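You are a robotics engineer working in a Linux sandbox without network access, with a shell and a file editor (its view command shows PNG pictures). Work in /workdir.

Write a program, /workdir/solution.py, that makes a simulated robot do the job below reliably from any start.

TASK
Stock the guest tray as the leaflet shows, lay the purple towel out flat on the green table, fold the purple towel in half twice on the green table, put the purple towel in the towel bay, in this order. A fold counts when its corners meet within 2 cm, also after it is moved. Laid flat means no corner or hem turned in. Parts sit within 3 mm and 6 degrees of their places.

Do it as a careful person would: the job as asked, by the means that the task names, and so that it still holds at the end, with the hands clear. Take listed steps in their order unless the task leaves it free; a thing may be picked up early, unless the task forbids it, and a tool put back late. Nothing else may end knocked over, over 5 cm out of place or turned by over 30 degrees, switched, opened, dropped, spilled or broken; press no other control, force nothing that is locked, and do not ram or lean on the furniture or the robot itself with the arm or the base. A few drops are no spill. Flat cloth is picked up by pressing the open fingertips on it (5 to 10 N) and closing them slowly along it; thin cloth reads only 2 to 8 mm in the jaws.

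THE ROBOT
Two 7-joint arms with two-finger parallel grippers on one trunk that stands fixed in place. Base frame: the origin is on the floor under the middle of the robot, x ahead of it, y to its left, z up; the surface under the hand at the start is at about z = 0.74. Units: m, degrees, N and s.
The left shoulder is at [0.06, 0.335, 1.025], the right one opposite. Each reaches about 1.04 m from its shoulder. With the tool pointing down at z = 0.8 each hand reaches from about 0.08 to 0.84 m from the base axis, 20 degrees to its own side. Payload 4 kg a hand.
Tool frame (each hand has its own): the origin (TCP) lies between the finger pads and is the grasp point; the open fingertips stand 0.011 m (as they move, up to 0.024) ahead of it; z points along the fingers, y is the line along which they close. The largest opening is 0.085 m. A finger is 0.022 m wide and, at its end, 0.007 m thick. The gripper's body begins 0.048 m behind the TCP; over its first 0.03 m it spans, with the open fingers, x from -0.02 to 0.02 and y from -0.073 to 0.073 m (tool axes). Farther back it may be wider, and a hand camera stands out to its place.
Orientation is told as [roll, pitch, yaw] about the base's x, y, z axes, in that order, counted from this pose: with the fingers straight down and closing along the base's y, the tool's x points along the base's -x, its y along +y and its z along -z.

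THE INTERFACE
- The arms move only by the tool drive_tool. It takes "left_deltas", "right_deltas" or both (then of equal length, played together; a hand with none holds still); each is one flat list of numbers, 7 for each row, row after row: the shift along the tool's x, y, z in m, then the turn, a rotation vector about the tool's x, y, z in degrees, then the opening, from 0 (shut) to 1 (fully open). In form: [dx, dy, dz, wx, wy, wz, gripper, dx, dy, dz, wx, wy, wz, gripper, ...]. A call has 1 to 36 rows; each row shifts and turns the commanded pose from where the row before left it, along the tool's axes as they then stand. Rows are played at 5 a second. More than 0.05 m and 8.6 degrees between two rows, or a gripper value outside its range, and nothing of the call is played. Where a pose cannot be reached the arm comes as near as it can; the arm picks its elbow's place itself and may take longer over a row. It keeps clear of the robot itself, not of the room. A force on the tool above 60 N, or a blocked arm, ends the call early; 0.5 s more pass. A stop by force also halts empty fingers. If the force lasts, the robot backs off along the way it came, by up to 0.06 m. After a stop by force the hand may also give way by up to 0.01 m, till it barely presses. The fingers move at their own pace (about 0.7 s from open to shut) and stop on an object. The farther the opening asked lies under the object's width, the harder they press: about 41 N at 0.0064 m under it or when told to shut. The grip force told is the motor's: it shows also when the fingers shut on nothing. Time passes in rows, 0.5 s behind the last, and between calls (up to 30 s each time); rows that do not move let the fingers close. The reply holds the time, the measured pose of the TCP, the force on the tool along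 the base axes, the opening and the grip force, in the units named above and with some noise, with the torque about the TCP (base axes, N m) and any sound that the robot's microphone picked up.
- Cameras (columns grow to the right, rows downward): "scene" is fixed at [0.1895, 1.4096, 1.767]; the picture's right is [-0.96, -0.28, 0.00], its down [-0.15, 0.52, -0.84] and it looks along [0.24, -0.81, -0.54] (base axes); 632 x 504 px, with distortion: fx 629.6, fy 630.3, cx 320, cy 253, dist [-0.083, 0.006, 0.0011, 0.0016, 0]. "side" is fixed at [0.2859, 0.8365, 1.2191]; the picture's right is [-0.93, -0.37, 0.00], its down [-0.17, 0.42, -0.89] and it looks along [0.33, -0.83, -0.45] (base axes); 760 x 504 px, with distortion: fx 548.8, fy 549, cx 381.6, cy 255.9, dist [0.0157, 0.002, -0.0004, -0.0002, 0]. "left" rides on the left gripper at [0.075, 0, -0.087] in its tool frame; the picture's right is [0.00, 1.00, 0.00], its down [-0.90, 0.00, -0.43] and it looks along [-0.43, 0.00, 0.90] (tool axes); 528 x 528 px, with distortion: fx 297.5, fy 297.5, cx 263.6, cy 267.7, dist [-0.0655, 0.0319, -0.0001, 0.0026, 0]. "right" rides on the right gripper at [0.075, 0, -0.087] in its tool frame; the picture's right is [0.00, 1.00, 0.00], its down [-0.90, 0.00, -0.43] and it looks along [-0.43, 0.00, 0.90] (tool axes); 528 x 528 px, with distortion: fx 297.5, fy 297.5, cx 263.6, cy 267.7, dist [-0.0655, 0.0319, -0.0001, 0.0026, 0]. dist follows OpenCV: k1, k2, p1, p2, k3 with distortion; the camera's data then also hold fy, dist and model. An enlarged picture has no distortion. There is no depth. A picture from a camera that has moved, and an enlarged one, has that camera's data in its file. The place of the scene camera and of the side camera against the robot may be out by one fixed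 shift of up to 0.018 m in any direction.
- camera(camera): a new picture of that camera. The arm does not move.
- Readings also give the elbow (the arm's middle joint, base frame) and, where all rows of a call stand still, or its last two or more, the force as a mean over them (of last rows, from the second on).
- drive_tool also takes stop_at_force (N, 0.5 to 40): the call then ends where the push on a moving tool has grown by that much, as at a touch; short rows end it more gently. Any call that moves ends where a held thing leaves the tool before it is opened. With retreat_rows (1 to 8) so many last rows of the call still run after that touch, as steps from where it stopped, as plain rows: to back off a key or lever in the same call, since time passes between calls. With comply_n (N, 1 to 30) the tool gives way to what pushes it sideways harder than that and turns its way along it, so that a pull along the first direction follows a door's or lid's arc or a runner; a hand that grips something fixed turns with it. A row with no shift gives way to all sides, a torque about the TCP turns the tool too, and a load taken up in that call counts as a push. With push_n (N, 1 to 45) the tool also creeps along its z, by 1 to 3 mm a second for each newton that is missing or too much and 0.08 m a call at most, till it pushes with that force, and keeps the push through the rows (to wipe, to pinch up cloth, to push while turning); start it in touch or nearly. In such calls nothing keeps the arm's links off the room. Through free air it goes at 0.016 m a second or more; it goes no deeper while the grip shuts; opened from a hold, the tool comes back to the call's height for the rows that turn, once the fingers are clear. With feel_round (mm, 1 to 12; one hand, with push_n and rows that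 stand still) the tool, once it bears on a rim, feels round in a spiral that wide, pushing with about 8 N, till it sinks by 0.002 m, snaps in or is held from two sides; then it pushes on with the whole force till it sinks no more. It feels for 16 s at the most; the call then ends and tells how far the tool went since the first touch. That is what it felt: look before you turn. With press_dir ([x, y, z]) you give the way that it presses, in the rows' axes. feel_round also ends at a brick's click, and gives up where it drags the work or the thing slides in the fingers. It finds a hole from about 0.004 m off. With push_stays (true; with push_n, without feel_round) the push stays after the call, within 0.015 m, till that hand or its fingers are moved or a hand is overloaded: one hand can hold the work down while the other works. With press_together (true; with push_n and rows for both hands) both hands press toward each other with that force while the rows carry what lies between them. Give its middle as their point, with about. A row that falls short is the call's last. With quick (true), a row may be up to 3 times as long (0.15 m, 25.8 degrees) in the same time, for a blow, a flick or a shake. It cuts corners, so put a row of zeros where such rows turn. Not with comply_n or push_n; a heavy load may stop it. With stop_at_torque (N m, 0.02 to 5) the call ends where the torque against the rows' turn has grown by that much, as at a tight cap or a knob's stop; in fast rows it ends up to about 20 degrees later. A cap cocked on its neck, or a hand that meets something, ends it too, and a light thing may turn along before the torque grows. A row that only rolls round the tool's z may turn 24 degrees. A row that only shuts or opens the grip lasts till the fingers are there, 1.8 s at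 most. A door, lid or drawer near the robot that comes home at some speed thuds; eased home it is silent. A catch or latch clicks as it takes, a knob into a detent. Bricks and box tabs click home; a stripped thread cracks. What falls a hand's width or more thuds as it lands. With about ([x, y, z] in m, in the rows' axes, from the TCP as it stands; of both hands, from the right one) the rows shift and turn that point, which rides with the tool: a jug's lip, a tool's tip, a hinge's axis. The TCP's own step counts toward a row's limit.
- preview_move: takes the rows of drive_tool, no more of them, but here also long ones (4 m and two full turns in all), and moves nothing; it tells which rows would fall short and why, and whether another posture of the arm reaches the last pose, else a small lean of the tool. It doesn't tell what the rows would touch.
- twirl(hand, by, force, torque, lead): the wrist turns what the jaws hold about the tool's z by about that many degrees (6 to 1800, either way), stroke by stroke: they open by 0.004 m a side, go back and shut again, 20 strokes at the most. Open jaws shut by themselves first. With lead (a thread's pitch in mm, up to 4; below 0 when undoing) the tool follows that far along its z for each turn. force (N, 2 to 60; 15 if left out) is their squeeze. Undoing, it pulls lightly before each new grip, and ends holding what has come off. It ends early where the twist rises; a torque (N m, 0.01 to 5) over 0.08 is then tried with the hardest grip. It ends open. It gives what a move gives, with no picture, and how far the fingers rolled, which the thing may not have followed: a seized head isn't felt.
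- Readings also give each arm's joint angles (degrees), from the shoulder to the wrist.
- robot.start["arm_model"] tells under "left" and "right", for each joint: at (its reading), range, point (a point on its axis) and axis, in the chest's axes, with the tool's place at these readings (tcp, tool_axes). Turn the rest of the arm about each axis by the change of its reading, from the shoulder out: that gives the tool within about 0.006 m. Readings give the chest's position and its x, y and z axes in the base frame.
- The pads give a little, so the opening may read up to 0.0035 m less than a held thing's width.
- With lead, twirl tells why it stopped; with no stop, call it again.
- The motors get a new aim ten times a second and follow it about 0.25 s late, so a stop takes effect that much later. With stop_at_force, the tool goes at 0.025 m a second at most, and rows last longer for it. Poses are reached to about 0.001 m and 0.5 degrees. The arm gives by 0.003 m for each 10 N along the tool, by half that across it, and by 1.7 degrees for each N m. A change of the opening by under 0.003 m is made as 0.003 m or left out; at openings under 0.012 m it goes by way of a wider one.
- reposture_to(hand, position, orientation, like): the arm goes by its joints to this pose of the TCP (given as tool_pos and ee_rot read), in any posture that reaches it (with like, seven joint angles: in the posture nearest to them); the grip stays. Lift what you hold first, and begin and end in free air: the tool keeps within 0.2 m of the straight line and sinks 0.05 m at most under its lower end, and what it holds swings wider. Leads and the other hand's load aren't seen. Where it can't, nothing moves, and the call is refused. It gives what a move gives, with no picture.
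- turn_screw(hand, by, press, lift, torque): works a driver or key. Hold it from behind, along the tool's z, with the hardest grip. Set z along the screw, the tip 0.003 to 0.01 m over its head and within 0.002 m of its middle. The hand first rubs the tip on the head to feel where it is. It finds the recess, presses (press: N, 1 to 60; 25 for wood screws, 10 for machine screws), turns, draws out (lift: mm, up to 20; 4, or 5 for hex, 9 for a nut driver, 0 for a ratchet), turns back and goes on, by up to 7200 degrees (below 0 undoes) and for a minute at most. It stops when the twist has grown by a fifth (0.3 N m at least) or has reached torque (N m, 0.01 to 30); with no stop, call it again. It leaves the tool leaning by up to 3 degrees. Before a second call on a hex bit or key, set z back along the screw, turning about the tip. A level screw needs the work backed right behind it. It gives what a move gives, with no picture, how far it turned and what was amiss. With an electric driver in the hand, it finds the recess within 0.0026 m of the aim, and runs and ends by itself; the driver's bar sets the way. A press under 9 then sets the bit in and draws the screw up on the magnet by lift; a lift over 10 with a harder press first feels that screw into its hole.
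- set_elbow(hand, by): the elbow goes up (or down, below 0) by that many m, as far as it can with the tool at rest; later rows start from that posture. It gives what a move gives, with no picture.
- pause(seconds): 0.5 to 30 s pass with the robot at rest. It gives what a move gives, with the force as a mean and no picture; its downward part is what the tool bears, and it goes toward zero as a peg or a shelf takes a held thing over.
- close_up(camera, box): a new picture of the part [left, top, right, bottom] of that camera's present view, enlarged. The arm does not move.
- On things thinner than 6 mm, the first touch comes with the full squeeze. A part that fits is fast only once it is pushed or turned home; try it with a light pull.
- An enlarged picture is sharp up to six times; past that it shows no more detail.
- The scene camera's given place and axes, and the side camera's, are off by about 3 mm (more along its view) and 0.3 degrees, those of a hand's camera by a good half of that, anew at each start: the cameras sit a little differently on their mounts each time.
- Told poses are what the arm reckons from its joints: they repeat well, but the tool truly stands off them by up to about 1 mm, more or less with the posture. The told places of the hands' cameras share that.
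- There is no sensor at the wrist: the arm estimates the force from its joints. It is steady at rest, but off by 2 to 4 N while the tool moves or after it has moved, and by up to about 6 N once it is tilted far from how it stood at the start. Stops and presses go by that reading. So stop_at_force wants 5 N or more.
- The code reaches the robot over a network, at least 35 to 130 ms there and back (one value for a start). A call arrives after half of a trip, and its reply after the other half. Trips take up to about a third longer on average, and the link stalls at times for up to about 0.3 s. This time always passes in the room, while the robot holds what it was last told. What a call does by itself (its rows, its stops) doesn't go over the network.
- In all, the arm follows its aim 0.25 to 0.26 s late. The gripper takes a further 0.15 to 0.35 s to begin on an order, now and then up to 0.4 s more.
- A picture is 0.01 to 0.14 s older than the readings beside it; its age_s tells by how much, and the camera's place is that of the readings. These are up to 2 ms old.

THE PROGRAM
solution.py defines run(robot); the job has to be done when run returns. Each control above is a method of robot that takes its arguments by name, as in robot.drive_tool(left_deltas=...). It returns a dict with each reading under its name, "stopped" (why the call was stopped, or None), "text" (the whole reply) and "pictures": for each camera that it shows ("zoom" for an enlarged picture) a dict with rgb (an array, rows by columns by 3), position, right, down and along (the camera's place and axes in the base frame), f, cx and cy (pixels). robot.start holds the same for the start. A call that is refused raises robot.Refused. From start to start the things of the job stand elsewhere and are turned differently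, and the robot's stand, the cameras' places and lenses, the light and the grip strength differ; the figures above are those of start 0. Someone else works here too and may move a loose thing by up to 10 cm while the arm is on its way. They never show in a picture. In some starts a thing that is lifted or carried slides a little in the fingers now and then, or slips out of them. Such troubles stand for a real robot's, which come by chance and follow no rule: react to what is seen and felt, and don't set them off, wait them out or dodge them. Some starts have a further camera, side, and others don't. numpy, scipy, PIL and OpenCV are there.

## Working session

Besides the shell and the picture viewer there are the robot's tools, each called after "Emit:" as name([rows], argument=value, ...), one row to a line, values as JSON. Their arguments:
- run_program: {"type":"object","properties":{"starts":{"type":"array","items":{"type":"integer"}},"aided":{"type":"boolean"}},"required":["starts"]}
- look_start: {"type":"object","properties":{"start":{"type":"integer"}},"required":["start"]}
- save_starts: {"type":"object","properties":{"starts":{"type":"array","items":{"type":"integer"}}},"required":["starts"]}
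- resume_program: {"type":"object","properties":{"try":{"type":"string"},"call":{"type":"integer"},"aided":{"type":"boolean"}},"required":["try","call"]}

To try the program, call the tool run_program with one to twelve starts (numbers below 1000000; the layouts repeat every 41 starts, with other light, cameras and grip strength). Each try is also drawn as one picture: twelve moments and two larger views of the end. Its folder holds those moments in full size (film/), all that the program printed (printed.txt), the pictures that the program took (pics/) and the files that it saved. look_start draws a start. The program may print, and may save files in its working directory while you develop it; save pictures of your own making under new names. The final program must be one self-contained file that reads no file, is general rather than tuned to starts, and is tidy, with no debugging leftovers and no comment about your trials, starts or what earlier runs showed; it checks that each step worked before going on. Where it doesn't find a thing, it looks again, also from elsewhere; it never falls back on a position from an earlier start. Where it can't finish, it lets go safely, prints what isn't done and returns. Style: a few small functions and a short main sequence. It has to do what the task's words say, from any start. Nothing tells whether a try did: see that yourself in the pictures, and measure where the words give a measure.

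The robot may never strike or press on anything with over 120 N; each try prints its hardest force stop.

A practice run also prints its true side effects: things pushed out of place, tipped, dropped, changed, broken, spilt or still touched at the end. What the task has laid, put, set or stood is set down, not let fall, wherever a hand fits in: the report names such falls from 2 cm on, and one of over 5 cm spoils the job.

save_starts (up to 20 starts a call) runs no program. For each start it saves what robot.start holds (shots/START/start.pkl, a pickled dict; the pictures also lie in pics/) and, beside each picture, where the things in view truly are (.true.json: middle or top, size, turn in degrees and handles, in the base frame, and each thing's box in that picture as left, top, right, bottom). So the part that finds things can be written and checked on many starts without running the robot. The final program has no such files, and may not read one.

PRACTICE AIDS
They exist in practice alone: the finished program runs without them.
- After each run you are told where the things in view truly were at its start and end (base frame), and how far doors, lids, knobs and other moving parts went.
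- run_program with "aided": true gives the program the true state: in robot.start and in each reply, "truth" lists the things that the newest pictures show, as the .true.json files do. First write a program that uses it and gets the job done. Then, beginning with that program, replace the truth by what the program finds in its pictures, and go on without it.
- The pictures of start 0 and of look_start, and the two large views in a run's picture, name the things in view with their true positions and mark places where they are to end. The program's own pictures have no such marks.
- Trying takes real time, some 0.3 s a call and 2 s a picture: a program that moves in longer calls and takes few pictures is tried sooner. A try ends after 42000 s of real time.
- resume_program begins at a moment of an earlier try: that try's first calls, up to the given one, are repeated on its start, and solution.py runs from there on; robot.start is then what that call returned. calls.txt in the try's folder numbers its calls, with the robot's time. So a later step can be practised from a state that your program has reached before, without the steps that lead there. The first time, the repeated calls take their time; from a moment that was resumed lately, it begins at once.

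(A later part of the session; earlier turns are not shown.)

```bash
cd /workdir && cat src/c_shapes.py src/d_vision.py
```

```text
# ---------------------------------------------------------------- shapes (sizes given in mm)

def loop(length, width, corner, height, at=(0, 0)):
    """The outline of a level rectangle with rounded corners."""
    points = []
    for quarter, (sx, sy) in enumerate([(1, 1), (-1, 1), (-1, -1), (1, -1)]):
        for angle in np.radians(90 * quarter + np.linspace(0, 90, 2 + int(min(corner, 10)))):
            points.append([at[0] + sx * (length / 2 - corner) + corner * np.cos(angle),
                           at[1] + sy * (width / 2 - corner) + corner * np.sin(angle), height])
    return np.array(points) / 1000


def ring(diameter, height, at=(0, 0)):
    return loop(diameter, diameter, diameter / 2, height, at)


def prism(length, width, corner, bottom, top, at=(0, 0)):
    return np.vstack([loop(length, width, corner, bottom, at), loop(length, width, corner, top, at)])


def lathed(*profile):
    return np.vstack([ring(diameter, height) for diameter, height in profile])


@dataclass(eq=False)
class Shape:
    """Convex solids, rims that are darker inside, and a colour range (hue, saturation, value)."""
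    solids: list
    rims: list
    colour: tuple
    symmetry: int  # the turn after which it looks the same; 0 if round
    blocks: list = None  # what the hand must avoid, if not the solids
    label: tuple = None  # the angles from its -y between which a bottle is lettered

    @cached_property
    def points(self):
        return np.vstack(self.solids)

    @cached_property
    def size(self):
        return np.ptp(self.points, axis=0)

    @cached_property
    def middle(self):
        return Z * (self.points[:, 2].min() + self.size[2] / 2)

    def lit(self, attitude):
        """The same shape, allowed to look brighter if it is tipped over, with its sides to the light."""
        return self if attitude[2, 2] > 0.7 else replace(self, colour=(*self.colour[:2], (self.colour[2][0], 1.5)))

    def bare(self, above=0):
        """The same shape in any colour, and only as much of it as stands above a height."""
        return replace(self, solids=[np.maximum(solid, (-1, -1, above)) for solid in self.solids], colour=ANY_COLOUR)


ANY_COLOUR = ((0, 360), (0, 1), (0, 9))


def bottle(colour, label):
    return Shape([lathed((28, 0), (30, 1), (30, 65), (20, 71.5)), lathed((20, 71.5), (20, 86))], [], colour, 0, label=label)


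CUP = Shape([lathed((55, 0), (56, 1), (56, 74.3), (54.6, 75))], [ring(50, 75)], ((125, 175), (0.18, 0.6), (0.08, 0.62)), 0)
LID = Shape([lathed((46, 0), (48, 6)), lathed((58, 6), (58, 9), (16, 13)), lathed((15, 13), (15, 26), (13, 28))], [],
            ((110, 190), (0.02, 0.32), (0.5, 1.5)), 0)
BOX = Shape([np.vstack([prism(24, 18, 1, 0.7, 159.3), prism(22.6, 16.6, 0.5, 0, 160)]), prism(23.4, 17.4, 0.5, 159.6, 159.7)], [],
            ((37, 85), (0.14, 0.52), (0.23, 1.3)), 180)
DISH = Shape([np.vstack([loop(65, 41, 1.5, 0), loop(71.4, 47.4, 4.7, 1.3), prism(74, 50, 6, 4.5, 18)])], [loop(68.6, 44.6, 3, 18)],
             ((0, 360), (0, 0.15), (0.55, 1.5)), 180)
SOAP = Shape([np.vstack([prism(62, 38, 5, 3, 21), prism(56, 32, 2, 0, 24)])], [], ((38, 75), (0.42, 1), (0.45, 1.5)), 180)
BLUE_BOTTLE = bottle(((178, 225), (0.25, 1), (0.25, 1.3)), (-59, 61))
PINK_BOTTLE = bottle(((320, 375), (0.14, 0.8), (0.25, 1.3)), (-57, 51))
LEAFLET = Shape([np.vstack([loop(420, 193, 0, 0), loop(420, 2, 0, 265, (0, 70))])], [], ((0, 360), (0, 0.16), (0.5, 1.5)), 360,
                [prism(420, 193 - 0.63 * low, 0, low, low + 26.5, (0, 0.315 * low)) for low in np.arange(10) * 26.5])
PADS = Shape([prism(21.8, 37.5, 4.9, 42.6, 49.05)[:, [0, 2, 1]] * (1, side, 1) + (0.0004, 0, -0.008) for side in (1, -1)],
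             [], ANY_COLOUR, 360)

TRAY_TOP = 26
CUP_HOLE, DISH_RECESS, BAY = (-62, 135), (-58, 66), (0, -70)
BOX_SLOTS, BOTTLE_HOLES = [(12, 142), (72, 142)], [(14, 66), (76, 66)]
TRAY = Shape([prism(210, 350, 0.5, 0, TRAY_TOP)],
             [ring(57.6, TRAY_TOP, CUP_HOLE), loop(75.6, 51.6, 0, TRAY_TOP, DISH_RECESS), loop(198, 198, 0, TRAY_TOP, BAY)]
             + [loop(25.6, 19.6, 0, TRAY_TOP, at) for at in BOX_SLOTS]
             + [ring(31.5, TRAY_TOP, at) for at in BOTTLE_HOLES], ((15, 44), (0.33, 0.85), (0.15, 1.1)), 360,
             [prism(210, 350, 0, 0, 5)] + [prism(*size, 0, 0, TRAY_TOP, at) for size, at in [
                 ((210, 146), (0, 102)), ((210, 6), (0, -172)), ((6, 350), (102, 0)), ((6, 350), (-102, 0))]])
BOARD = Shape([prism(200, 300, 0, 0, 7)], [], ((0, 360), (0, 0.3), (0.14, 0.52)), 180)
HOLDER = Shape([prism(36, 30, 0, 0, 20)], [], None, 180)
TOWEL_COLOUR = ((235, 300), (0.12, 1), (0.08, 1.2))
TABLE_COLOUR = ((120, 168), (0.12, 0.32), (0.45, 1.05))


def hand_blocks(width):
    """Boxes (low corner, high corner) in the tool frame that hold the gripper at this opening."""
    inner, tip = width * 500, tip_ahead(width) * 1000
    finger = [((-8, inner, tip - 8), (8, inner + 7, tip)),
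              ((-11, inner, tip - 38), (11, inner + 7, tip - 3)),
              ((-8, inner, tip - 38), (8, inner + 13, tip - 8)),
              ((-18, max(inner - 1, 0), tip - 60), (18, inner + 31, tip - 38)),
              ((-20, 0, -100), (20, 64 + inner / 4.5, -48))]
    mirrored = [((a[0], -b[1], a[2]), (b[0], -a[1], b[2])) for a, b in finger]
    behind = [((-55, -38, -125), (38, 38, -80)), ((38, -24, -122), (102, 24, -82)),
              ((-47, -47, -300), (47, 47, -125)), ((47, -45, -170), (82, 45, -138))]
    return np.array(finger + mirrored + behind) / 1000


# ---------------------------------------------------------------- pictures

CAMERA_MOUNT = np.array([0.075, 0, -0.087])
FAINT_EDGE = 0.005
SURE, LIKELY = 0.74, 0.42  # match scores
by_score = itemgetter(0)
CELL = 0.004
GRID = np.array([[(x, y, TABLE) for y in np.arange(-0.92, 0.8, CELL)] for x in np.arange(0.16, 1.08, CELL)])


class View:
    """An undistorted picture from a hand camera, with a mask of where the gripper is not."""

    def __init__(self, picture, tool, width, mount, balance=1):
        lens = np.array([[picture['f'], 0, picture['cx']], [0, picture.get('fy', picture['f']), picture['cy']], [0, 0, 1]])
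        self.rgb = cv2.undistort(np.float32(picture['rgb'][..., :3] / 255 * balance), lens, np.array(picture.get('dist', [0.0] * 5)))
        self.position = place(tool, mount)
        self.matrix = lens @ np.array([picture['right'], picture['down'], picture['along']])
        self.free = np.ones(self.rgb.shape[:2], np.uint8)
        for block in hand_blocks(width)[:10]:
            corners = np.array(list(itertools.product(*block.T)))
            self.fill(self.free, place(tool, corners), 0)
        self.free = cv2.erode(self.free, np.ones((5, 5), np.uint8), borderValue=0)

    def depth(self, points):
        return (points - self.position) @ self.matrix[2]

    def project(self, points):
        scaled = (points - self.position) @ self.matrix.T
        return scaled[..., :2] / np.maximum(scaled[..., 2:], 0.004)

    def pixels_per_metre(self, point):
        return np.linalg.norm(np.cross(self.matrix[0], self.matrix[2])) / max(self.depth(point), 0.05)

    def on_level(self, pixels, height):
        """Where the rays through these pixels meet a level plane."""
        rays = np.insert(np.asarray(pixels, float), 2, 1, axis=-1) @ np.linalg.inv(self.matrix).T
        return self.position + rays * (height - self.position[2]) / np.minimum(rays[..., 2:], -1e-3)

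    def fill(self, image, points, value):
        cv2.fillConvexPoly(image, cv2.convexHull(np.int32(np.round(self.project(points)))), value)

    def sees(self, points):
        return sample(self.free, self.project(points), cv2.INTER_NEAREST) > 0

    def without(self, things):
        """The same view with the outlines of these things masked out."""
        view = copy.copy(self)
        view.free = self.free.copy()
        for thing in things:
            for solid in thing.shape.solids:
                grown = solid + 0.002 * unit(solid - solid.mean(0))
                self.fill(view.free, place(thing.frame, grown), 0)
        view.edges = self.edges * view.free
        return view

    def table_colour(self):
        pixels = np.argwhere(self.free[::6, ::6])[:, ::-1] * 6
        x, y, _ = self.on_level(pixels, TABLE).T
        colours = self.rgb[pixels[:, 1], pixels[:, 0]][(x > 0.3) & (x < 0.85) & (abs(y) < 0.65)]
        greenness = np.log(colours[:, 1] / (np.maximum(colours[:, 0], colours[:, 2]) + 0.02) + 0.02)
        return np.median(colours[greenness > np.percentile(greenness, 65)], axis=0)

    def coloured(self, colour):
        """The mask of the pixels within a colour range."""
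        (low, high), saturation, value = colour
        hue, s, v = np.moveaxis(self.hsv, -1, 0)
        return np.float32(((hue - low) % 360 <= high - low) & (s >= saturation[0]) & (s <= saturation[1])
                          & (v >= value[0]) & (v <= value[1])) * self.free

    @cached_property
    def hsv(self):
        return cv2.cvtColor(cv2.GaussianBlur(self.rgb, (0, 0), 1.0), cv2.COLOR_RGB2HSV)

    @cached_property
    def tones(self):
        """Brightness and two colour differences; the colours weigh more, as shadows lack them."""
        mix = np.float32([[0.33, 0.34, 0.33], [1.5, -1.5, 0], [0.75, 0.75, -1.5]])
        return cv2.GaussianBlur(np.sqrt(self.rgb + 0.02) @ mix.T, (0, 0), 0.7)

    @cached_property
    def edges(self):
        """How much each pixel looks like an edge, for eight directions of its normal."""
        across, down = (cv2.Sobel(self.tones, cv2.CV_32F, *order, scale=1 / 8) for order in ((1, 0), (0, 1)))
        total = (across ** 2 + down ** 2).sum(-1)
        maps = []
        for angle in np.float32(np.arange(8) * np.pi / 8):
            power = ((across * np.cos(angle) + down * np.sin(angle)) ** 2).sum(-1)
            maps.append(cv2.GaussianBlur((power / (total + FAINT_EDGE ** 2)) ** 2, (0, 0), 0.8) * self.free)
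        return np.array(maps)


def sample(image, pixels, method=cv2.INTER_LINEAR):
    grid = np.float32(pixels).reshape(-1, pixels.shape[-2] if pixels.ndim > 2 else 1, 2)
    return cv2.remap(image, grid, None, method).reshape(pixels.shape[:-1] + image.shape[2:])


def along_loop(view, corners):
    """Points on a closed line, evenly spaced in and around the picture, and its outward normals there."""
    sides = np.roll(corners, -1, axis=0) - corners
    pieces = 1 + int(abs(sides).max() / 0.02)
    corners = np.vstack([*(corners[:, None] + sides[:, None] * np.arange(pieces)[:, None] / pieces), corners[0]])
    pixels = view.project(corners)
    near = np.clip(pixels, -150, np.array(view.free.shape[::-1]) + 150)
    run = np.concatenate([[0], np.cumsum(np.linalg.norm(np.diff(near, axis=0), axis=1) + 1e-6)])
    count = int(np.clip(run[-1] / 3, 8, 200))
    side, part = np.divmod(np.interp((np.arange(count) + 0.5) * run[-1] / count, run, np.arange(len(run))), 1)
    side, sense = np.int32(side), np.sign(cv2.contourArea(np.float32(pixels), True))
    return corners[side] + part[:, None] * np.diff(corners, axis=0)[side], unit(np.diff(pixels, axis=0)[side, ::-1] * (sense, -sense))


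def outline(shape, frame, view):
    """The edges of a shape in a view: points, picture normals and whether each lies on a rim."""
    found, covers = [], []
    for solid in sorted((place(frame, solid) for solid in shape.solids), key=lambda s: distance(s.mean(0), view.position)):
        pixels = np.float32(view.project(solid))
        hull = cv2.convexHull(pixels, returnPoints=False)[:, 0]
        points, normals = along_loop(view, solid[hull])
        shown = np.array([all(cv2.pointPolygonTest(cover, tuple(pixel), True) < -1 for cover in covers)
                          for pixel in view.project(points)])
        found.append((points[shown], normals[shown], np.zeros(shown.sum(), bool)))
        covers.append(pixels[hull])
    if unit(view.position - place(frame, 2 * shape.middle)) @ frame[:3, 2] > 0.15:
        for rim in shape.rims:
            points, normals = along_loop(view, place(frame, rim))
            found.append((points, normals, np.ones(len(points), bool)))
    return [np.concatenate(column) for column in zip(*found)]


def nearest_edges(view, pixels, normals, on_rim, reach):
    """How far along each normal the picture's edge lies, in pixels, and how clear it is (0 to 1)."""
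    steps = np.arange(-reach - 1, reach + 1.1, 0.5)
    lines = pixels[:, None] + normals[:, None] * steps[:, None]
    sideways = normals[:, None, ::-1] * (1, -1)
    profile = sum(sample(view.tones, lines + sideways * side) for side in (-1, 0, 1)) / 3
    slope = profile[:, 2:] - profile[:, :-2]
    strength = np.where(on_rim[:, None], np.maximum(slope[..., 0], 0), np.linalg.norm(slope, axis=-1))
    before, here, after, steps = strength[:, :-2], strength[:, 1:-1], strength[:, 2:], steps[2:-2]
    clarity = here / (here + 3 * FAINT_EDGE) * (here >= before) * (here > after)
    best = np.arange(len(pixels)), np.argmax(clarity * np.exp(-0.5 * (steps / reach) ** 2), axis=1)
    bend = np.minimum(before + after - 2 * here, -1e-9)[best]
    return steps[best[1]] + np.clip(0.25 * (before - after)[best] / bend, -0.25, 0.25), clarity[best] ** 2


def refine(shape, frame, views, slack, axes=np.eye(3)):
    """Fit a shape's edges to the pictures. Slack: how far it may shift (mm) and turn on each axis."""
    scaled = np.kron(np.eye(2), axes) / np.concatenate([np.array(slack[:3]) / 1000, np.radians(slack[3:])])
    stiffness, change = scaled @ scaled.T, np.zeros(6)
    for reach in (4, 3, 3, 2, 2, 1.5, 1.5):
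        middle = place(frame, shape.middle)
        system, pull = stiffness, -stiffness @ change
        for view in views:
            points, normals, on_rim = outline(shape, frame, view)
            pixels = view.project(points)
            offsets, weights = nearest_edges(view, pixels, normals, on_rim, reach)
            weights *= view.sees(points) / (1 + (2.5 * offsets / reach) ** 2) ** 2
            gain = (normals @ view.matrix[:2] - (normals * pixels).sum(1)[:, None] * view.matrix[2]) / view.depth(points)[:, None]
            gain = np.hstack([gain, np.cross(points - middle, gain)])
            system, pull = system + gain.T @ (gain * weights[:, None]), pull + gain.T @ (offsets * weights)
        step = np.linalg.solve(system, pull)
        change += step
        frame = pose(middle + step[:3], turn(np.degrees(step[3:]))) @ pose(-middle) @ frame
    return frame


def likeness(shape, frame, layers, shifts):
    """How well the pictures show the shape's edges and colour (0 to 1), for each shift of it."""
    edge, tint, weight = 0, 0, np.full(len(shifts), 1e-9)
    middle = place(frame, shape.middle)
    for view, edges, colour in layers:
        if view.depth(middle) < 0.03:
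            continue
        points, normals, on_rim = outline(shape, frame, view)
        enough = min(0.6, 100 / len(points))
        stride = 1 + len(points) // 110 if len(shifts) > 1 else 1
        points, normals, on_rim = points[::stride], normals[::stride], on_rim[::stride]
        pixels = np.clip(np.round(view.project(points + shifts[:, None])), 0, np.array(colour.shape[::-1]) - 1)
        columns, rows = np.moveaxis(np.int32(pixels), -1, 0)
        directions = np.int32(np.round(np.arctan2(normals[:, 1], normals[:, 0]) / np.pi * 8)) % 8
        seen = view.free[rows, columns].mean(1)
        trust = seen ** 2 / view.depth(middle)
        edge = edge + trust * edges[directions, rows, columns].mean(1) / np.maximum(seen, enough)
        inner = view.project((points + 0.35 * (middle - points))[::2] + shifts[:, None])
        filled = sample(colour, inner).mean(1) / np.maximum(sample(view.free, inner).mean(1), 0.05)
        tint, weight = tint + trust * np.minimum(filled / 0.6, 1), weight + trust
    return edge * (0.2 + 0.8 * tint / weight) / weight


def sweep(shape, guesses, views, radius, pitch, shun=()):
    """Slide each guess over a level grid; (score, pose) for the best place of each, best first."""
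    steps = np.arange(-round(radius / pitch), round(radius / pitch) + 1) * pitch
    shifts = np.array([(x, y, 0) for x in steps for y in steps])
    layers = []
    for view in views:
        blur = np.ones((1 + 2 * int(0.6 * pitch * view.pixels_per_metre(guesses[0][:3, 3])),) * 2, np.uint8)
        layers.append((view, np.array([cv2.dilate(edges, blur) for edges in view.edges]), view.coloured(shape.colour)))
    found = []
    for guess in guesses:
        scores = likeness(shape, guess, layers, shifts)
        for other in shun:
            scores[np.linalg.norm(place(guess, shape.middle) + shifts - other, axis=1) < 0.022] = 0
        found.append((scores.max(), moved(guess, shifts[scores.argmax()])))
    return sorted(found, key=by_score, reverse=True)


def rocked(shape, frame, turns):
    """The pose turned about the shape's middle by each of these rotation vectors."""
    middle = place(frame, shape.middle)
    return [pose(middle, turn(by)) @ pose(-middle) @ frame for by in turns]


def match(shape, guesses, views, radius, slack, shun=(), axes=np.eye(3)):
    """The score and pose of the best fit within a radius of one of the guesses."""
    coarse = min(shape.size.max() / 30, radius / 3)
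    fine = min(coarse / 2.3, 2.5 / max(view.pixels_per_metre(guesses[0][:3, 3]) for view in views))
    rough = [frame for _, frame in sweep(shape, guesses, views, radius, coarse, shun)[:4]]
    if min(slack[3:5]) > 5:
        rough += rocked(shape, rough[0], [turn(Z, yaw) @ X * tilt for tilt in (8, 16) for yaw in range(0, 360, 45)])
    close = [frame for _, frame in sweep(shape, rough, views, 1.9 * coarse, fine, shun)[:4]]
    fitted = [refine(shape, frame, views, slack, axes) for frame in close]
    return sweep(shape, fitted, views, 0, 1e-4, shun)[0]


def contrast(view, frame, points, plain, normals):
    """How much whiter points on a part are than plain ones near them, and how squarely the view faces them."""
    whiteness = np.log(view.rgb.min(-1) + 0.05)
    points, plain = place(frame, points), place(frame, plain)
    facing = (unit(view.position - points) * (normals @ frame[:3, :3].T)).sum(-1) * view.sees(points) * view.sees(plain)
    return (sample(whiteness, view.project(points)) - sample(whiteness, view.project(plain))).mean(0), facing.mean(0)


def by_label(shape, frame, view):
    """A bottle's pose, spun so that its label is where the view shows it, or else on the hidden side."""
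    normals = np.array([turn(Z, angle) @ -Y for angle in range(360)])
    band = 0.015 * normals + Z * np.arange(0.042, 0.0515, 0.001)[:, None, None]
    ink, facing = contrast(view, frame, band, band * (1, 1, 0.5) + 0.035 * Z, normals)
    evidence = (np.clip(ink, 0, 0.16) - 0.08) * np.maximum(unit(facing) - 0.02, 0) ** 2 - 1e-4 * unit(facing)
    spins = (np.arange(360)[:, None] + np.arange(*shape.label)) % 360
    return frame @ pose(rotation=turn(Z, evidence[spins].sum(1).argmax()))


def by_print(frame, views):
    """A toothbrush box's pose, turned end for end if its dark characters are not on its upper half."""
    normals = np.array([Y, -Y])
    marks = np.array([(x, 0, z) for x in (-0.006, -0.004, 0.004, 0.006) for z in np.arange(0.105, 0.14, 0.002)])[:, None] + 0.009 * normals
    seen = [contrast(view, frame, marks, marks * (1, 1, -1) + 0.16 * Z, normals) for view in views]
    lighter = sum(ink @ np.maximum(facing - 0.1, 0) for ink, facing in seen)
    return frame @ pose(0.16 * Z, turn(Y, 180)) if lighter > 0 else frame


def overhead(views, images, points):
    """The mean of some picture-sized images at these points, over the views that show them."""
    total = sum(sample(image, view.project(points)) for view, image in zip(views, images))
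    return total / np.maximum(sum(view.sees(points) * 1.0 for view in views), 1)


def candidates(shape, views, height, zone):
    """Points at this height where the shape's colour and edges come together, likeliest first."""
    points, cells = flat(GRID) + Z * height, shape.size.max() / CELL
    evidence = [view.coloured(shape.colour) * cv2.blur(view.edges.max(0), (5, 5)) for view in views]
    density = ndimage.gaussian_filter(overhead(views, evidence, points) * zone, cells / 3.5)
    peaks = (density == ndimage.maximum_filter(density, int(0.6 * cells))) & (density > 0.08 * density.max())
    return points[peaks][np.argsort(-density[peaks])]


def resting(shape, rotation, point, floor):
    """The pose in which the shape, so turned, lies on a floor with its middle over a point."""
    frame = pose(flat(point), rotation) @ pose(-shape.middle)
    return moved(frame, Z * (floor - place(frame, shape.points)[:, 2].min()))


def best_of(matches):
    """The first match that is beyond doubt, or else the best one."""
    best = 0, None
    for score, frame in matches:
        best = (score, frame) if score > best[0] else best
        if score > SURE:
            break
    return best


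def search(shape, views, zone, tip, floor, slack, tries, shun=()):
    """Matches for a shape that rests on a floor within a zone, tipped by a given rotation."""
    size = shape.size.max()
    upright = abs(tip[2, 2]) > 0.99
    yaws = np.arange(0, (shape.symmetry or 1) if upright else 360, 7.5 if size > 0.2 or not upright else 15)
    height = place(resting(shape, tip, Z, floor), shape.middle)[2]
    for point in candidates(shape, views, height, zone)[:tries]:
        near = [view for view in views if view.sees(point + flat(shape.points)).any()]
        guesses = [resting(shape, turn(Z, yaw) @ tip, point, floor) for yaw in yaws]
        yield match(shape.lit(tip), guesses, near, 0.45 * size, slack, shun) if near else (0, None)


def camera_mount(shots):
    """Where a hand camera really sits on its hand, from how it shows the open fingertips."""
    picture, tool, _ = shots[-1]
    brightest = np.max([shot[0]['rgb'] for shot in shots], axis=0)
    view = View({**picture, 'rgb': np.clip(brightest, 85, 150)}, tool, JAWS, CAMERA_MOUNT)
    view.free[:] = 1
    guesses = [moved(tool, Z * height) for height in np.arange(-0.005, 0.0051, 0.001)]
    fitted = refine(PADS, sweep(PADS, guesses, [view], 0.006, 0.0004)[0][1], [view], (3, 3, 3, 0.05, 0.05, 0.05))
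    return CAMERA_MOUNT - place(inverse(tool), fitted[:3, 3])
```

```bash
cd /workdir && cat src/e_scene.py src/f_planning.py src/y_dev.py src/z_main.py
```

```text
# ---------------------------------------------------------------- the scene

@dataclass(eq=False)
class Thing:
    name: str
    shape: Shape
    frame: np.ndarray = None  # where it was last seen
    lost: bool = True

    @property
    def middle(self):
        return place(self.frame, self.shape.middle)

    def covers(self, points):
        """Whether points lie within its footprint."""
        return self.frame is not None and (abs(place(inverse(self.frame), points)) < self.shape.size / 2)[..., :2].all(-1)


@dataclass(eq=False)
class Part(Thing):
    seat: tuple = None  # where it belongs, in the tray's frame (mm)
    rim: float = TRAY_TOP  # the height at which it enters its seat (mm)
    pinch: float = 0  # how high above its foot the fingertips end (mm)
    width: float = None  # what the jaws close on, if it is round (mm)
    seated: bool = False

    @property
    def depth(self):
        """How far it goes into its seat."""
        return (self.rim - self.seat[2]) / 1000


def parts_in_order():
    """The leaflet's steps."""
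    return [Part('cup', CUP, seat=(*CUP_HOLE, 14), pinch=52, width=56),
            Part('lid', LID, seat=(*CUP_HOLE, 83), rim=89, pinch=15.5, width=15),
            *[Part('toothbrush box', BOX, seat=(*slot, 5), pinch=126) for slot in BOX_SLOTS],
            Part('soap dish', DISH, seat=(*DISH_RECESS, 21), pinch=9),
            Part('soap', SOAP, seat=(*DISH_RECESS, 24), rim=39, pinch=16),
            Part('shampoo', BLUE_BOTTLE, seat=(*BOTTLE_HOLES[0], 5), pinch=50, width=30),
            Part('body wash', PINK_BOTTLE, seat=(*BOTTLE_HOLES[1], 5), pinch=50, width=30)]


LOOKOUTS = [((0.41, 0.14), (0.41, -0.2)), ((0.61, 0.28), (0.63, -0.36)), ((0.45, 0.38), (0.48, -0.52))]
PARKING = {'left': (0.45, 0.38), 'right': (0.48, -0.52)}
TOUR_SHIFTS = [(0, 0), (0, -0.03), (0.02, -0.08), (-0.03, 0.07)]
LEVEL = (20, 20, 1, 0.2, 0.2, 5)
LOOSE = (10, 10, 4, 8, 8, 15)
TIPPED = [turn(Y, 90), turn(X, 90), turn(X, 180)]


class Scene:
    """What the hand cameras have shown of the table and the things on it."""

    def __init__(self, arms):
        self.arms = arms
        self.tray, self.board, self.leaflet = Thing('tray', TRAY), Thing('board', BOARD), Thing('leaflet', LEAFLET)
        self.parts = parts_in_order()
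        self.holders = []
        self.mounts, self.balances = {}, {}
        self.table = self.bare = self.towel = np.zeros(GRID.shape[:2], bool)
        self.tours = 0

    def shoot(self, hand):
        picture = self.arms.call('camera', camera=hand.name)['pictures'][hand.name]
        hand.resume()
        return picture, hand.aim, min(hand.reading('width'), JAWS)

    def look(self, hand):
        return View(*self.shoot(hand), self.mounts[hand], self.balances[hand])

    def lookout(self, hand, spot, height=1.1):
        """A pose from which the hand's camera looks out over the table."""
        point = np.array([*spot, height])
        return tool_pose(point, heading(point - hand.shoulder) + 30 * hand.side)

    def tour(self):
        """Pictures from all lookouts, taken from somewhat other places on each tour."""
        shift = TOUR_SHIFTS[self.tours % len(TOUR_SHIFTS)]
        self.tours += 1
        shots = {hand: [] for hand in self.arms.hands}
        for spots in LOOKOUTS:
            for hand, spot in zip(self.arms.hands, spots):
                travel(self, hand, within_reach(hand, self.lookout(hand, np.add(spot, shift))), JAWS)
            self.arms.play()
            for hand in self.arms.hands:
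                shots[hand].append(self.shoot(hand))
        return shots

    def settle_in(self):
        """Take a known posture, calibrate both cameras and find everything."""
        for hand, spot in zip(self.arms.hands, LOOKOUTS[0]):
            hand.reposture(self.lookout(hand, spot))
        shots = self.tour()
        for hand, taken in shots.items():
            self.mounts[hand] = camera_mount(taken)
            table = np.median([View(*shot, self.mounts[hand]).table_colour() for shot in taken], axis=0)
            self.balances[hand] = np.array([0.6, 0.75, 0.66]) / table
        self.survey(shots)
        self.holders = [Thing('holder', HOLDER, part.frame) for part in self.parts if part.shape is BOX and not part.lost]

    def survey(self, shots):
        """Find everything in the pictures of a tour."""
        views = [View(*shot, self.mounts[hand], self.balances[hand]) for hand in shots for shot in shots[hand]]
        self.map_table(views)
        for thing in (self.tray, self.board):
            self.update(thing, views)
        if self.leaflet.lost:
            self.find_leaflet(views)
        for part in sorted(self.parts, key=lambda part: part.lost):
            if part.seated:
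                part.frame = pose(self.seat(part)[:3, 3], part.frame[:3, :3])
            else:
                self.update(part, views)

    def seat(self, part):
        return self.tray.frame @ pose(np.array(part.seat) / 1000)

    @property
    def bay(self):
        return self.tray.frame @ pose(np.array([*BAY, 5]) / 1000)

    def map_table(self, views):
        """Renew, where these views show it, the maps of the table top, its bare parts and the towel."""
        seen = np.any([view.sees(GRID) for view in views], axis=0)
        green = overhead(views, [view.coloured(TABLE_COLOUR) for view in views], GRID) > 0.3
        purple = overhead(views, [view.coloured(TOWEL_COLOUR) for view in views], GRID + 0.01 * Z) > 0.4
        if not self.table.any():
            self.table = cv2.fillConvexPoly(np.uint8(self.table), cv2.convexHull(cv2.findNonZero(np.uint8(largest(green)))), 1) > 0
        self.bare = np.where(seen, green, self.bare) & self.table
        self.towel = largest(np.where(seen, purple, self.towel) & self.table)

    def find_leaflet(self, views):
        """Its foot is the longest edge of a large white patch that faces the robot."""
        white = overhead(views, [view.coloured(LEAFLET.colour) for view in views], GRID) > 0.5
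        patch = largest(ndimage.binary_closing(white & self.table & (GRID[..., 0] > 0.55), iterations=2))
        if patch.sum() * CELL ** 2 > 0.01:
            corners = polygon(patch)
            sides = [(a, b) for a, b in zip(corners, np.roll(corners, -1, axis=0)) if abs(heading(b - a) + 90) < 40]
            for a, b in sorted(sides, key=lambda side: distance(*side))[-1:]:
                guess = pose((a + b) / 2, turn(Z, heading(b - a))) @ pose(Y * LEAFLET.size[1] / 2)
                self.leaflet.frame, self.leaflet.lost = match(LEAFLET, [guess], views, 0.04, LEVEL)[1], False

    def others(self, part):
        """The middles of the parts that this one must not be taken for."""
        return [other.middle for other in self.parts
                if other is not part and not other.lost and {other.shape, part.shape} != {DISH, SOAP}]

    def sightings(self, thing, views):
        """Matches for a thing: first where it was, then farther off, and for a part in any attitude."""
        shape = thing.shape
        if isinstance(thing, Part):
            yield from self.part_sightings(thing, views)
        elif thing.frame is None:
            yield max(search(shape, views, self.table, np.eye(3), TABLE, LEVEL, 3), key=by_score, default=(0, None))
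        else:
            views = [view.without(part for part in self.parts if part.seated) for view in views]
            yield match(shape, [thing.frame], views, 0.01, LEVEL)
            yield match(shape, rocked(shape, thing.frame, np.outer(range(-45, 46, 5), Z)), views, 0.13, LEVEL)

    def part_sightings(self, part, views):
        """The scores favour the place where the part was, and an upright attitude."""
        shape, shun, zone = part.shape, self.others(part), ndimage.binary_dilation(self.table, iterations=6)
        if not part.lost:
            score, frame = match(shape.lit(part.frame), [part.frame], views, 0.012, LOOSE, shun)
            yield score * (1.25 if score > 0.55 else 1), frame
        for floor, handicap in ((TABLE + 0.005, 1), (TABLE + 0.025, 0.95)):
            for score, frame in search(shape, views, zone, np.eye(3), floor, LOOSE, 14 if shape is LID else 6, shun):
                yield handicap * score, frame
            for tips, odds in ((TIPPED[:2 if shape.symmetry else 1], 0.9), (TIPPED[2:], 0.75)):
                for found in zip(*(search(shape, views, zone, tip, floor, LOOSE, 3, shun) for tip in tips)):
                    score, frame = max(found, key=by_score)
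                    yield odds * handicap * score, frame

    def update(self, thing, views):
        """Find a thing in these views. One that is out of their sight stays as it was known."""
        if thing.frame is not None and not thing.lost:
            points = place(thing.frame, thing.shape.points)
            if max(view.sees(points).mean() for view in views) < 0.7:
                return
        score, frame = best_of(self.sightings(thing, views))
        note('update', thing.name, round(score, 2), frame is not None and show(frame))  #dev
        thing.lost = score < LIKELY
        if not thing.lost:
            thing.frame = by_print(frame, views) if thing.shape is BOX and lies(frame) else frame


def largest(mask):
    labels, count = ndimage.label(ndimage.binary_opening(mask))
    return labels == 1 + np.argmax(np.bincount(labels.ravel(), minlength=2)[1:])


def polygon(mask, tolerance=0.008):
    """The corners of the convex outline of a patch of the table's grid, counterclockwise."""
    hull = cv2.convexHull(np.float32(GRID[mask][:, :2]))
    return np.insert(np.float64(cv2.approxPolyDP(hull, tolerance, True)[:, 0]), 2, TABLE, axis=1)

# ---------------------------------------------------------------- planning

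BACK_OFF = 0.065
PICK_ROOM, PUT_ROOM = 0.016, 0.009  # how much wider than a part the jaws open
APART = 0.21  # how far a working hand keeps from the parked one
LEANS = sorted(range(-165, 181, 15), key=abs)


@lru_cache(maxsize=None)
def hand_points(millimetres):
    """Points all over the gripper's surface at this opening."""
    points = []
    for low, high in hand_blocks(millimetres / 1000):
        spacing = 0.007 if high[2] > -0.02 else 0.014
        grid = np.array(list(itertools.product(*(np.linspace(a, b, 2 + int((b - a) / spacing)) for a, b in zip(low, high)))))
        points.append(grid[(np.isclose(grid, low) | np.isclose(grid, high)).any(1)])
    return np.vstack(points)


def backed(tool, by=BACK_OFF):
    return tool @ pose(-Z * by)


def at_least(tool, height):
    return moved(tool, Z * max(0, height - tool[2, 3]))


class Obstacles:
    """Everything known to be in a hand's way, as boxes and upright cylinders."""

    def __init__(self, scene, but=None, towel=False):
        self.blocks = [(pose((0, 0, -0.5)), np.array([0.17, 0.6, 0.4]), 0)]  # the robot's own stand
        for thing in [scene.tray, scene.board, scene.leaflet, *scene.holders, *scene.parts]:
            if thing.frame is not None and thing is not but:
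                for block in thing.shape.blocks or thing.shape.solids:
                    half = np.ptp(block, axis=0) / 2
                    self.add(thing.frame @ pose(block.min(0) + half), half, 0 if thing.shape.symmetry else half[0])
        if towel and scene.towel.any():
            middle, size, yaw = cv2.minAreaRect(np.float32(GRID[scene.towel][:, :2]))
            self.add(pose((*middle, TABLE), turn(Z, yaw)), np.array([size[0] / 2, size[1] / 2, 0.04]), 0.02)

    def add(self, frame, half, corner):
        self.blocks.append((inverse(frame), half, corner))

    def gaps(self, points):
        """How near the points come to the table and to each block."""
        middle = (points.min(0) + points.max(0)) / 2
        radius = distance(points.max(0), middle)
        gaps = [points[:, 2].min() - TABLE]
        for into, half, corner in self.blocks:
            if np.linalg.norm(np.maximum(abs(place(into, middle)) - half, 0)) < radius + 0.03:
                x, y, z = (abs(place(into, points)) - half + (corner, corner, 0)).T
                side = np.hypot(np.maximum(x, 0), np.maximum(y, 0)) - corner
                gaps.append(np.hypot(np.maximum(side, 0), np.maximum(z, 0)).min())
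        return np.array(gaps)


def travel(scene, hand, goal, opening=None):
    """Queue a move to a pose, no higher than it takes to pass over everything."""
    obstacles = Obstacles(scene, but=hand.load, towel=True)
    points = hand_points(round(1000 * max(hand.opening, opening or 0)))
    if hand.load:
        points = np.vstack([points, place(hand.held, hand.load.shape.points[::3])])
    for height in np.arange(min(hand.aim[2, 3], goal[2, 3]), 1.16, 0.015):
        up, over = at_least(hand.aim, height), at_least(goal, height)
        way = [up] + hand.path(up, hand.yaw, over, 0.025)[0]
        if all(0.255 < hand.posture(tool)[1] and obstacles.gaps(place(tool, points)).min() > 0.018 for tool in way):
            break
    for corner in (up, over, goal):
        if not np.allclose(corner, hand.aim, atol=1e-5):
            hand.go(within_reach(hand, corner), opening, 0.025 if hand.load else 0.045).step(hand.aim)
    return hand


def within_reach(hand, tool):
    """The pose, drawn in toward the shoulder if the arm is too short for it."""
    while hand.posture(tool)[1] > 0.73:
        tool = moved(tool, 0.003 * unit(flat(hand.shoulder - backed(tool, WRIST_TO_TOOL)[:3, 3])))
    return tool


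def keeps_its_side(hand, tool):
    ends = place(tool, [0 * Z, -WRIST_TO_TOOL * Z])
    return (hand.side * (ends[:, 1] - PARKING[hand.other.name][1])).min() > APART


def park(scene, hand):
    spot = scene.lookout(hand, PARKING[hand.name])
    if not np.allclose(hand.aim, spot, atol=0.02):
        travel(scene, hand, spot, JAWS)
    hand.arrive()


@dataclass
class Plan:
    """A way to move a part: the tool's pose in the part's frame, and the part's pose at the end."""
    cost: float
    hand: Hand
    grip: np.ndarray
    width: float
    goal: np.ndarray


def cheapest(plans):
    return min(plans, key=lambda plan: plan.cost, default=None)


def grips(part, lean):
    """(tool pose in the part's frame, width) for each direction in which the jaws can close on it."""
    sine, cosine, middle = abs(np.sin(np.radians(lean))), np.cos(np.radians(lean)), part.shape.middle
    tips = middle + (Z * (part.pinch + 8 * sine) / 1000 - middle) * cosine
    for angle in range(0, 360, 90 if part.shape.symmetry else 15):
        width = part.width / 1000 if part.width else part.shape.size[1 - angle // 90 % 2]
        past_axis = (min(width, 0.056) - 0.015) / 4 * sine ** 2
        yield backed(pose(tips, turn(Z, angle) @ turn(Y, lean) @ DOWN), tip_ahead(width) - past_axis), width


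class Planner:
    """Chooses how to take hold of one part, so that the hand is clear both there and at the goal."""

    def __init__(self, scene, part):
        self.scene, self.part, self.costs = scene, part, {}
        self.obstacles = Obstacles(scene, but=part)

    def cost(self, hand, tool, width, room):
        key = hand, width, room, (np.round(tool, 3) + 0.0).tobytes()
        if key not in self.costs:
            self.costs[key] = np.inf
            if tool[2, 2] < -0.45 and keeps_its_side(hand, tool) and hand.reaches(tool) and hand.reaches(backed(tool)):
                opened = hand_points(round(1000 * min(width + room, JAWS)))
                points = [place(backed(tool, by), opened) for by in (0, 0.03, BACK_OFF)]
                gaps = self.obstacles.gaps(np.vstack(points + [place(tool, hand_points(round(1000 * width)))]))
                if gaps.min() > 0.0008:
                    _, span, _, _, winding = hand.posture(tool)
                    self.costs[key] = (2 * np.square(np.maximum(1 - gaps / 0.015, 0)).sum()
                                       + max(abs(winding) - 150, 0) / 30 + max(span - 0.69, 0) * 10)
        return self.costs[key]

    def viewing(self, tool, goal):
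        """What it costs if the camera at this pose has a poor view of the seat and the tray."""
        camera, hole = place(tool, CAMERA_MOUNT) + Z * self.part.depth, goal[:3, 3] + Z * self.part.depth
        hidden = self.obstacles.gaps(np.linspace(camera, hole, 30)[:-6]).min() < 0.003
        return 2.5 * hidden + angle_between(flat(tool[:3, 0]), flat(self.scene.tray.middle - hole)) / 90

    def plans(self, hand, start, goals, seating=False):
        """The possible plans to take the part from a pose to one of the goals."""
        found = []
        for lean in LEANS:
            if found and cheapest(found).cost < abs(lean) / 15 + 1.5:
                break
            for grip, width in grips(self.part, lean):
                pick = start @ grip
                if abs(pick[2, 1]) > 0.4 or np.isinf(self.cost(hand, pick, width, PICK_ROOM)):
                    continue
                yaw = hand.unwound(pick)
                cost = (self.cost(hand, pick, width, PICK_ROOM) + abs(lean) / 20 + abs(yaw - hand.yaw) / 500
                        + 2 * abs(pick[2, 1]) + max(angle_between(pick[:3, 2], -Z) - 45, 0) / 20)
                for goal in goals:
                    put = goal @ grip
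                    total = cost + self.cost(hand, put, width, PUT_ROOM)
                    if np.isfinite(total):
                        total += abs(hand.unwound(put) - yaw) / 400 + (self.viewing(put, goal) if seating else 0)
                        found.append(Plan(total, hand, grip, width, goal))
        return found

    def to_seat(self, start):
        """The best plan for the right hand to take the part from this pose to its seat, if any."""
        seat, shape = self.scene.seat(self.part), self.part.shape
        goals = [seat @ pose(rotation=turn(Z, spin)) for spin in range(0, 360, 360 if shape.label else shape.symmetry or 15)]
        return cheapest(self.plans(self.scene.arms.right, start, goals, seating=True))

    def to_relay(self):
        """The best plan to stand the part where the right hand can take it on from, if any."""
        shape = self.part.shape
        for spot, hand in itertools.product(relay_spots(self.scene, self.part), self.scene.arms.hands):
            goals = [pose(spot, turn(Z, yaw)) for yaw in range(0, 360, 15)]
            plans = self.plans(hand, self.part.frame, goals)
            best = [cheapest(plan for plan in plans if plan.goal is goal) for goal in goals]
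            best = sorted(filter(None, best), key=lambda plan: plan.cost)[:24 if shape.label else 12 if shape.symmetry else 1]
            options = [(plan.cost + onward.cost, plan) for plan in best if (onward := self.to_seat(plan.goal))]
            if options:
                return min(options, key=by_score)[1]
        return None

    def to_turn_over(self):
        """The best plan to lay an awkward part down on its side, turned so that it can be stood up, if any."""
        hands, shape = self.scene.arms.hands, self.part.shape
        for spot in relay_spots(self.scene, self.part):
            upright = [pose(spot, turn(Z, yaw)) for yaw in range(0, 360, 45)]
            options = []
            for yaw, tip in itertools.product(range(0, 360, 30), TIPPED[:2 if shape.symmetry else 1]):
                goals = [resting(shape, turn(Z, yaw) @ tip @ turn(Z, roll), spot, TABLE)
                         for roll in range(0, 360, 180 if shape.symmetry else 30)]
                there = cheapest(plan for hand in hands for plan in self.plans(hand, self.part.frame, goals))
                onward = there and cheapest(plan for hand in hands for plan in self.plans(hand, there.goal, upright))
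                options += [(there.cost + onward.cost, there)] if onward else []
            if options:
                return min(options, key=by_score)[1]
        return None


def relay_spots(scene, part):
    """Bare spots of the table that both hands reach, the roomiest first."""
    bare = scene.bare.copy()
    for other in scene.parts:
        if other.frame is not None:
            near = np.linalg.norm(flat(GRID - other.middle), axis=-1) < 0.04
            bare = bare | near & scene.table & ~scene.towel if other is part and part.frame[2, 3] < TABLE + 0.003 else bare & ~near
    room = ndimage.distance_transform_edt(ndimage.binary_closing(bare, iterations=2)) * CELL
    worth = np.minimum(room, 0.055) + 0.3 * np.minimum(ndimage.distance_transform_edt(scene.table) * CELL, 0.15)
    worth -= 0.04 * abs(GRID[..., 1] - (scene.tray.middle[1] + 0.42)) + 0.1 * np.maximum(GRID[..., 0] - 0.5, 0)
    for hand in scene.arms.hands:
        away = np.linalg.norm(flat(GRID - hand.shoulder), axis=-1)
        worth -= np.maximum(away - 0.66, 0) + np.maximum(0.33 - away, 0)
    worth[(room < 0.035) | (GRID[..., 1] > PARKING['left'][1] - APART - 0.02)] = -1
    for _ in range(3):
        spot = GRID[np.unravel_index(worth.argmax(), worth.shape)]
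        if worth.max() > -1:
            yield spot
        worth[np.linalg.norm(GRID - spot, axis=-1) < 0.06] = -1
import time, pickle, traceback  #dev
DEV = {'n': 0, 't0': time.time(), 'scene': None, 'last': {}}  #dev
def show(T):  #dev
    return '%s yaw %.1f tilt %.1f' % (np.round(T[:3, 3] * 1000, 1), heading(T[:3, 0]), angle_between(T[:3, 2], Z))  #dev
def note(*a):  #dev
    s = DEV['scene']  #dev
    if s: print('[%d %.0f %.0f]' % (DEV['n'], s.arms.latest['clock'], time.time() - DEV['t0']), *a, file=open('log.txt', 'a'), flush=True)  #dev
def watch(scene):  #dev
    DEV['rng'] = np.random.default_rng(int(abs(sum(scene.arms.latest['left_tool_pos'])) * 1e4)); DEV['scene'] = scene; call = scene.arms.call  #dev
    def spy(control, **k):  #dev
        DEV['n'] += 1; r = call(control, **k)  #dev
        if control == 'camera': DEV['shot'] = r['pictures'][k['camera']]  #dev
        for t in r.get('truth') or []:  #dev
            if 'centre' in t:  #dev
                old = DEV['last'].setdefault(t['name'], []); held = [h.load.name for h in scene.arms.hands if h.load]  #dev
                if old and min(distance(o, t['centre']) for o in old) > 0.01 and not held and DEV['n'] > 3 and 'towel' not in t['name']: note('TRUTH moved', t['name'], t['centre'], t.get('yaw'), t.get('tilt'))  #dev
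                old.append(t['centre'])  #dev
        DEV['truth'] = r.get('truth') or DEV.get('truth'); DEV['all'] = (DEV.get('all', []) + [(DEV['n'], r.get('truth'))] * (control == 'camera'))[-6:]  #dev
        return r  #dev
    scene.arms.call = spy  #dev
def truly(scene, part, frame):  #dev
    m = place(frame, part.shape.middle); ts = [t for t in DEV.get('truth') or [] if 'centre' in t and 'size' in t and abs(t['size'][0] - part.shape.size[0]) < 0.0016 and abs(t['size'][2] - part.shape.size[2]) < 0.002]  #dev
    if not ts: return ''  #dev
    t = min(ts, key=lambda t: distance(m, t['centre'])); return 'TRUE err %s yaw %s tilt %s z %s' % (np.round((m - t['centre']) * 1000, 1), t['yaw'], t['tilt'], t['centre'][2])  #dev
def keep(view, name, items):  #dev
    s = DEV['scene']  #dev
    pickle.dump(dict(truth=DEV.get('truth'), widths={h.name: h.reading('width') for h in s.arms.hands}, rgb=np.uint8(np.clip(view.rgb * 200, 0, 255)), position=view.position, matrix=view.matrix, free=np.packbits(view.free), items=[([k for k, v in globals().items() if v is a][0], b) for a, b in items], held={h.name: h.held for h in s.arms.hands}, tools={h.name: h.measured() for h in s.arms.hands}), open('v%03d_%s.pkl' % (DEV['n'], name.replace(' ', '')), 'wb'))  #dev
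def rel(F, E, axes):  #dev
    return '%s r%s' % (np.round((F[:3, 3] - E[:3, 3]) @ axes * 1000, 1), np.round(rotvec(F[:3, :3] @ E[:3, :3].T) @ axes, 1))  #dev
def dump(scene):  #dev
    pickle.dump(dict(all=DEV.get('all'), latest={k: v for k, v in scene.arms.latest.items() if k != 'pictures'}, things=[(t.name, t.frame, t.lost, getattr(t, 'seated', None)) for t in [scene.tray, scene.board, scene.leaflet, *scene.parts]], holders=[t.frame for t in scene.holders], maps=[np.packbits(m > 0) for m in (scene.table, scene.bare, scene.towel)], mounts={h.name: m for h, m in scene.mounts.items()}, balances={h.name: m for h, m in scene.balances.items()}), open('s%03d.pkl' % DEV['n'], 'wb'))  #dev
def tnote(tag, what=None, views=None):  #dev
    s = DEV['scene']  #dev
    if not s: return  #dev
    if DEV['film'] and not views and (DEV['film'] is True or tag in DEV['film']):  #dev
        p = s.arms.robot.start['pictures']; cam = 'side' if 'side' in p else 'scene'; p = p[cam]  #dev
        low = min(s.arms.hands, key=lambda h: h.aim[2, 3]).aim[:3, 3]; c = np.array([p['right'], p['down'], p['along']]) @ (low - (0, 0, 0.04) - p['position'])  #dev
        u, v, h = p['f'] * c[0] / c[2] + p['cx'], p['f'] * c[1] / c[2] + p['cy'], p['f'] * 0.15 / c[2]; H, W = p['rgb'].shape[:2]  #dev
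        with suppress(Trouble): cv2.imwrite('t%03d_%s.jpg' % (DEV['n'], tag.replace(' ', '')), cv2.resize(s.arms.call('close_up', camera=cam, box=[int(max(0, u - 1.3 * h)), int(max(0, v - h)), int(min(W, u + 1.3 * h)), int(min(H, v + h))])['pictures']['zoom']['rgb'][..., 2::-1], (416, 320), interpolation=cv2.INTER_AREA))  #dev
    t = [t for t in DEV.get('truth') or [] if t['name'] == 'purple towel' and 'own_corners' in t]  #dev
    note('TOWEL', tag, *([np.int32(np.round(what.corners[:, :2] * 1000)).tolist(), np.int32(what.lengths * 1000), round(what.area, 4)] if views else [what or '']))  #dev
    if t: note('   true', np.int32(np.round(np.array(t[0]['own_corners']) * 1000)).tolist(), t[0]['lies_open'], t[0]['top_z'])  #dev
    if views: pickle.dump(dict(true=t and t[0]['own_corners'], towel=GRID[s.towel].mean(0), views=[(np.uint8(np.clip(v.rgb * 200, 0, 255)), v.position, v.matrix, np.packbits(v.free)) for v in views]), open('w%03d.pkl' % DEV['n'], 'wb'))  #dev
    if views:  #dev
        c = what.middle; g = c + np.arange(0.2, -0.2, -0.001)[:, None, None] * X + np.arange(0.2, -0.2, -0.001)[:, None] * Y + 0.01 * Z  #dev
        im = np.uint8(np.clip(overhead(views, [v.rgb * v.free[..., None] for v in views], g[..., None, :].repeat(1, 2)[:, :, 0]) if 0 else sum(sample(v.rgb * v.free[..., None], v.project(g)) for v in views) / np.maximum(sum(v.sees(g) * 1.0 for v in views), 1)[..., None], 0, 1) * 255).copy()  #dev
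        px = lambda q: (int(200 - (q[1] - c[1]) * 1000), int(200 - (q[0] - c[0]) * 1000))  #dev
        for q in what.corners: cv2.circle(im, px(q), 3, (255, 255, 0), 1)  #dev
        for q in (t[0]['own_corners'] if t else []): cv2.circle(im, px(q), 2, (255, 0, 0), -1)  #dev
        cv2.imwrite('t%03d_%s.jpg' % (DEV['n'], tag), im[..., ::-1])  #dev
def fault(part):  #dev
    if part.shape in (DISH, LID) and DEV['rng'].random() < DEV['faults'] and not DEV.get(part.name): DEV[part.name] = 1; note('INJECT fault', part.name); return True  #dev
def inject(arms, options):  #dev
    for hand in arms.hands:  #dev
        if DEV.get('fresh') and isinstance(hand.load, Part) and hand.rows:  #dev
            DEV['fresh'] = False; k = int(DEV['rng'].integers(5, 15)); n = DEV.setdefault('slips ' + hand.load.name, [0])  #dev
            if DEV['rng'].random() < DEV['slips'] and len(hand.rows) > k + 1 and n[0] < 2:  #dev
                n[0] += 1; rows = hand.rows[:k] + [r[:6] + [min(1, r[6] + 0.15)] for r in hand.rows[k:k + 2]]; hand.opening = rows[-1][6] * JAWS  #dev
                arms.call('drive_tool', **{hand.name + '_deltas': [float(v) for r in rows for v in r]}); hand.resume()  #dev
                note('INJECT slip', hand.load.name, 'row', k, show(hand.aim @ hand.held)); raise Trouble('injected slip')  #dev
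def mm(a): return np.int32(np.round(np.array(a) * 1000)).tolist()  #dev


# ---------------------------------------------------------------- the job

def free_hand(scene, hand):
    """Set down whatever the hand holds, and draw the open jaws back."""
    with suppress(Trouble):
        hand.resume()
        hand.arrive()
    for _ in range(2):
        if hand.holds() and isinstance(hand.load, Part):
            with suppress(Trouble):
                put_aside(scene, hand)
                hand.play()
    if hand.holds():
        hand.shift(Z * (TABLE - hand.aim[2, 3]), stride=0.004).play(stop_at_force=6)
    if hand.load:
        hand.load.frame, hand.load.lost, hand.load = None, True, None
    if hand.aim[2, 3] < 1:
        hand.grip(max(hand.reading('width') + PUT_ROOM, 0.025))
        hand.go(within_reach(hand, backed(hand.aim, 0.05)), stride=0.02).play()


def free_hands(scene):
    for hand in scene.arms.hands:
        with suppress(Trouble):
            free_hand(scene, hand)


def persist(scene, attempts, step, *arguments):
    """Do a step; after trouble, free the hands, look at everything afresh and try again."""
    for attempt in range(attempts):
        try:
            if attempt:
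                free_hands(scene)
                scene.survey(scene.tour())
                dump(scene)  #dev
            return step(scene, *arguments)
        except (Trouble, ValueError) as trouble:
            note('Trouble:', repr(trouble) if isinstance(trouble, Trouble) else traceback.format_exc())  #dev
            print(f'Trouble: {trouble}')
    raise Trouble('too many attempts')


def run(robot):
    scene = Scene(Arms(robot))
    watch(scene)  #dev
    steps = [(f'seat the {part.name}', 12, stock, part) for part in scene.parts]
    steps += [('lay the towel flat and fold it', 4, fold_toward), ('fold the towel again', 4, fold_across),
              ('put the towel in the bay', 4, stow)]
    if DEV['only']: steps = [step for step in steps if any(word in step[0] for word in DEV['only'])]  #dev
    steps = [(step[0], min(step[1], DEV['attempts']), *step[2:]) for step in steps]  #dev
    try:
        scene.settle_in()
        dump(scene)  #dev
        while steps:
            persist(scene, *steps[0][1:])
            steps.pop(0)
    except (Trouble, ValueError) as trouble:
        print(f'Stopped ({trouble}). Not done: ' + '; '.join(step[0] for step in steps))
    free_hands(scene)
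    for hand in scene.arms.hands:
        with suppress(Trouble):
            park(scene, hand)
    note('end')  #dev
```

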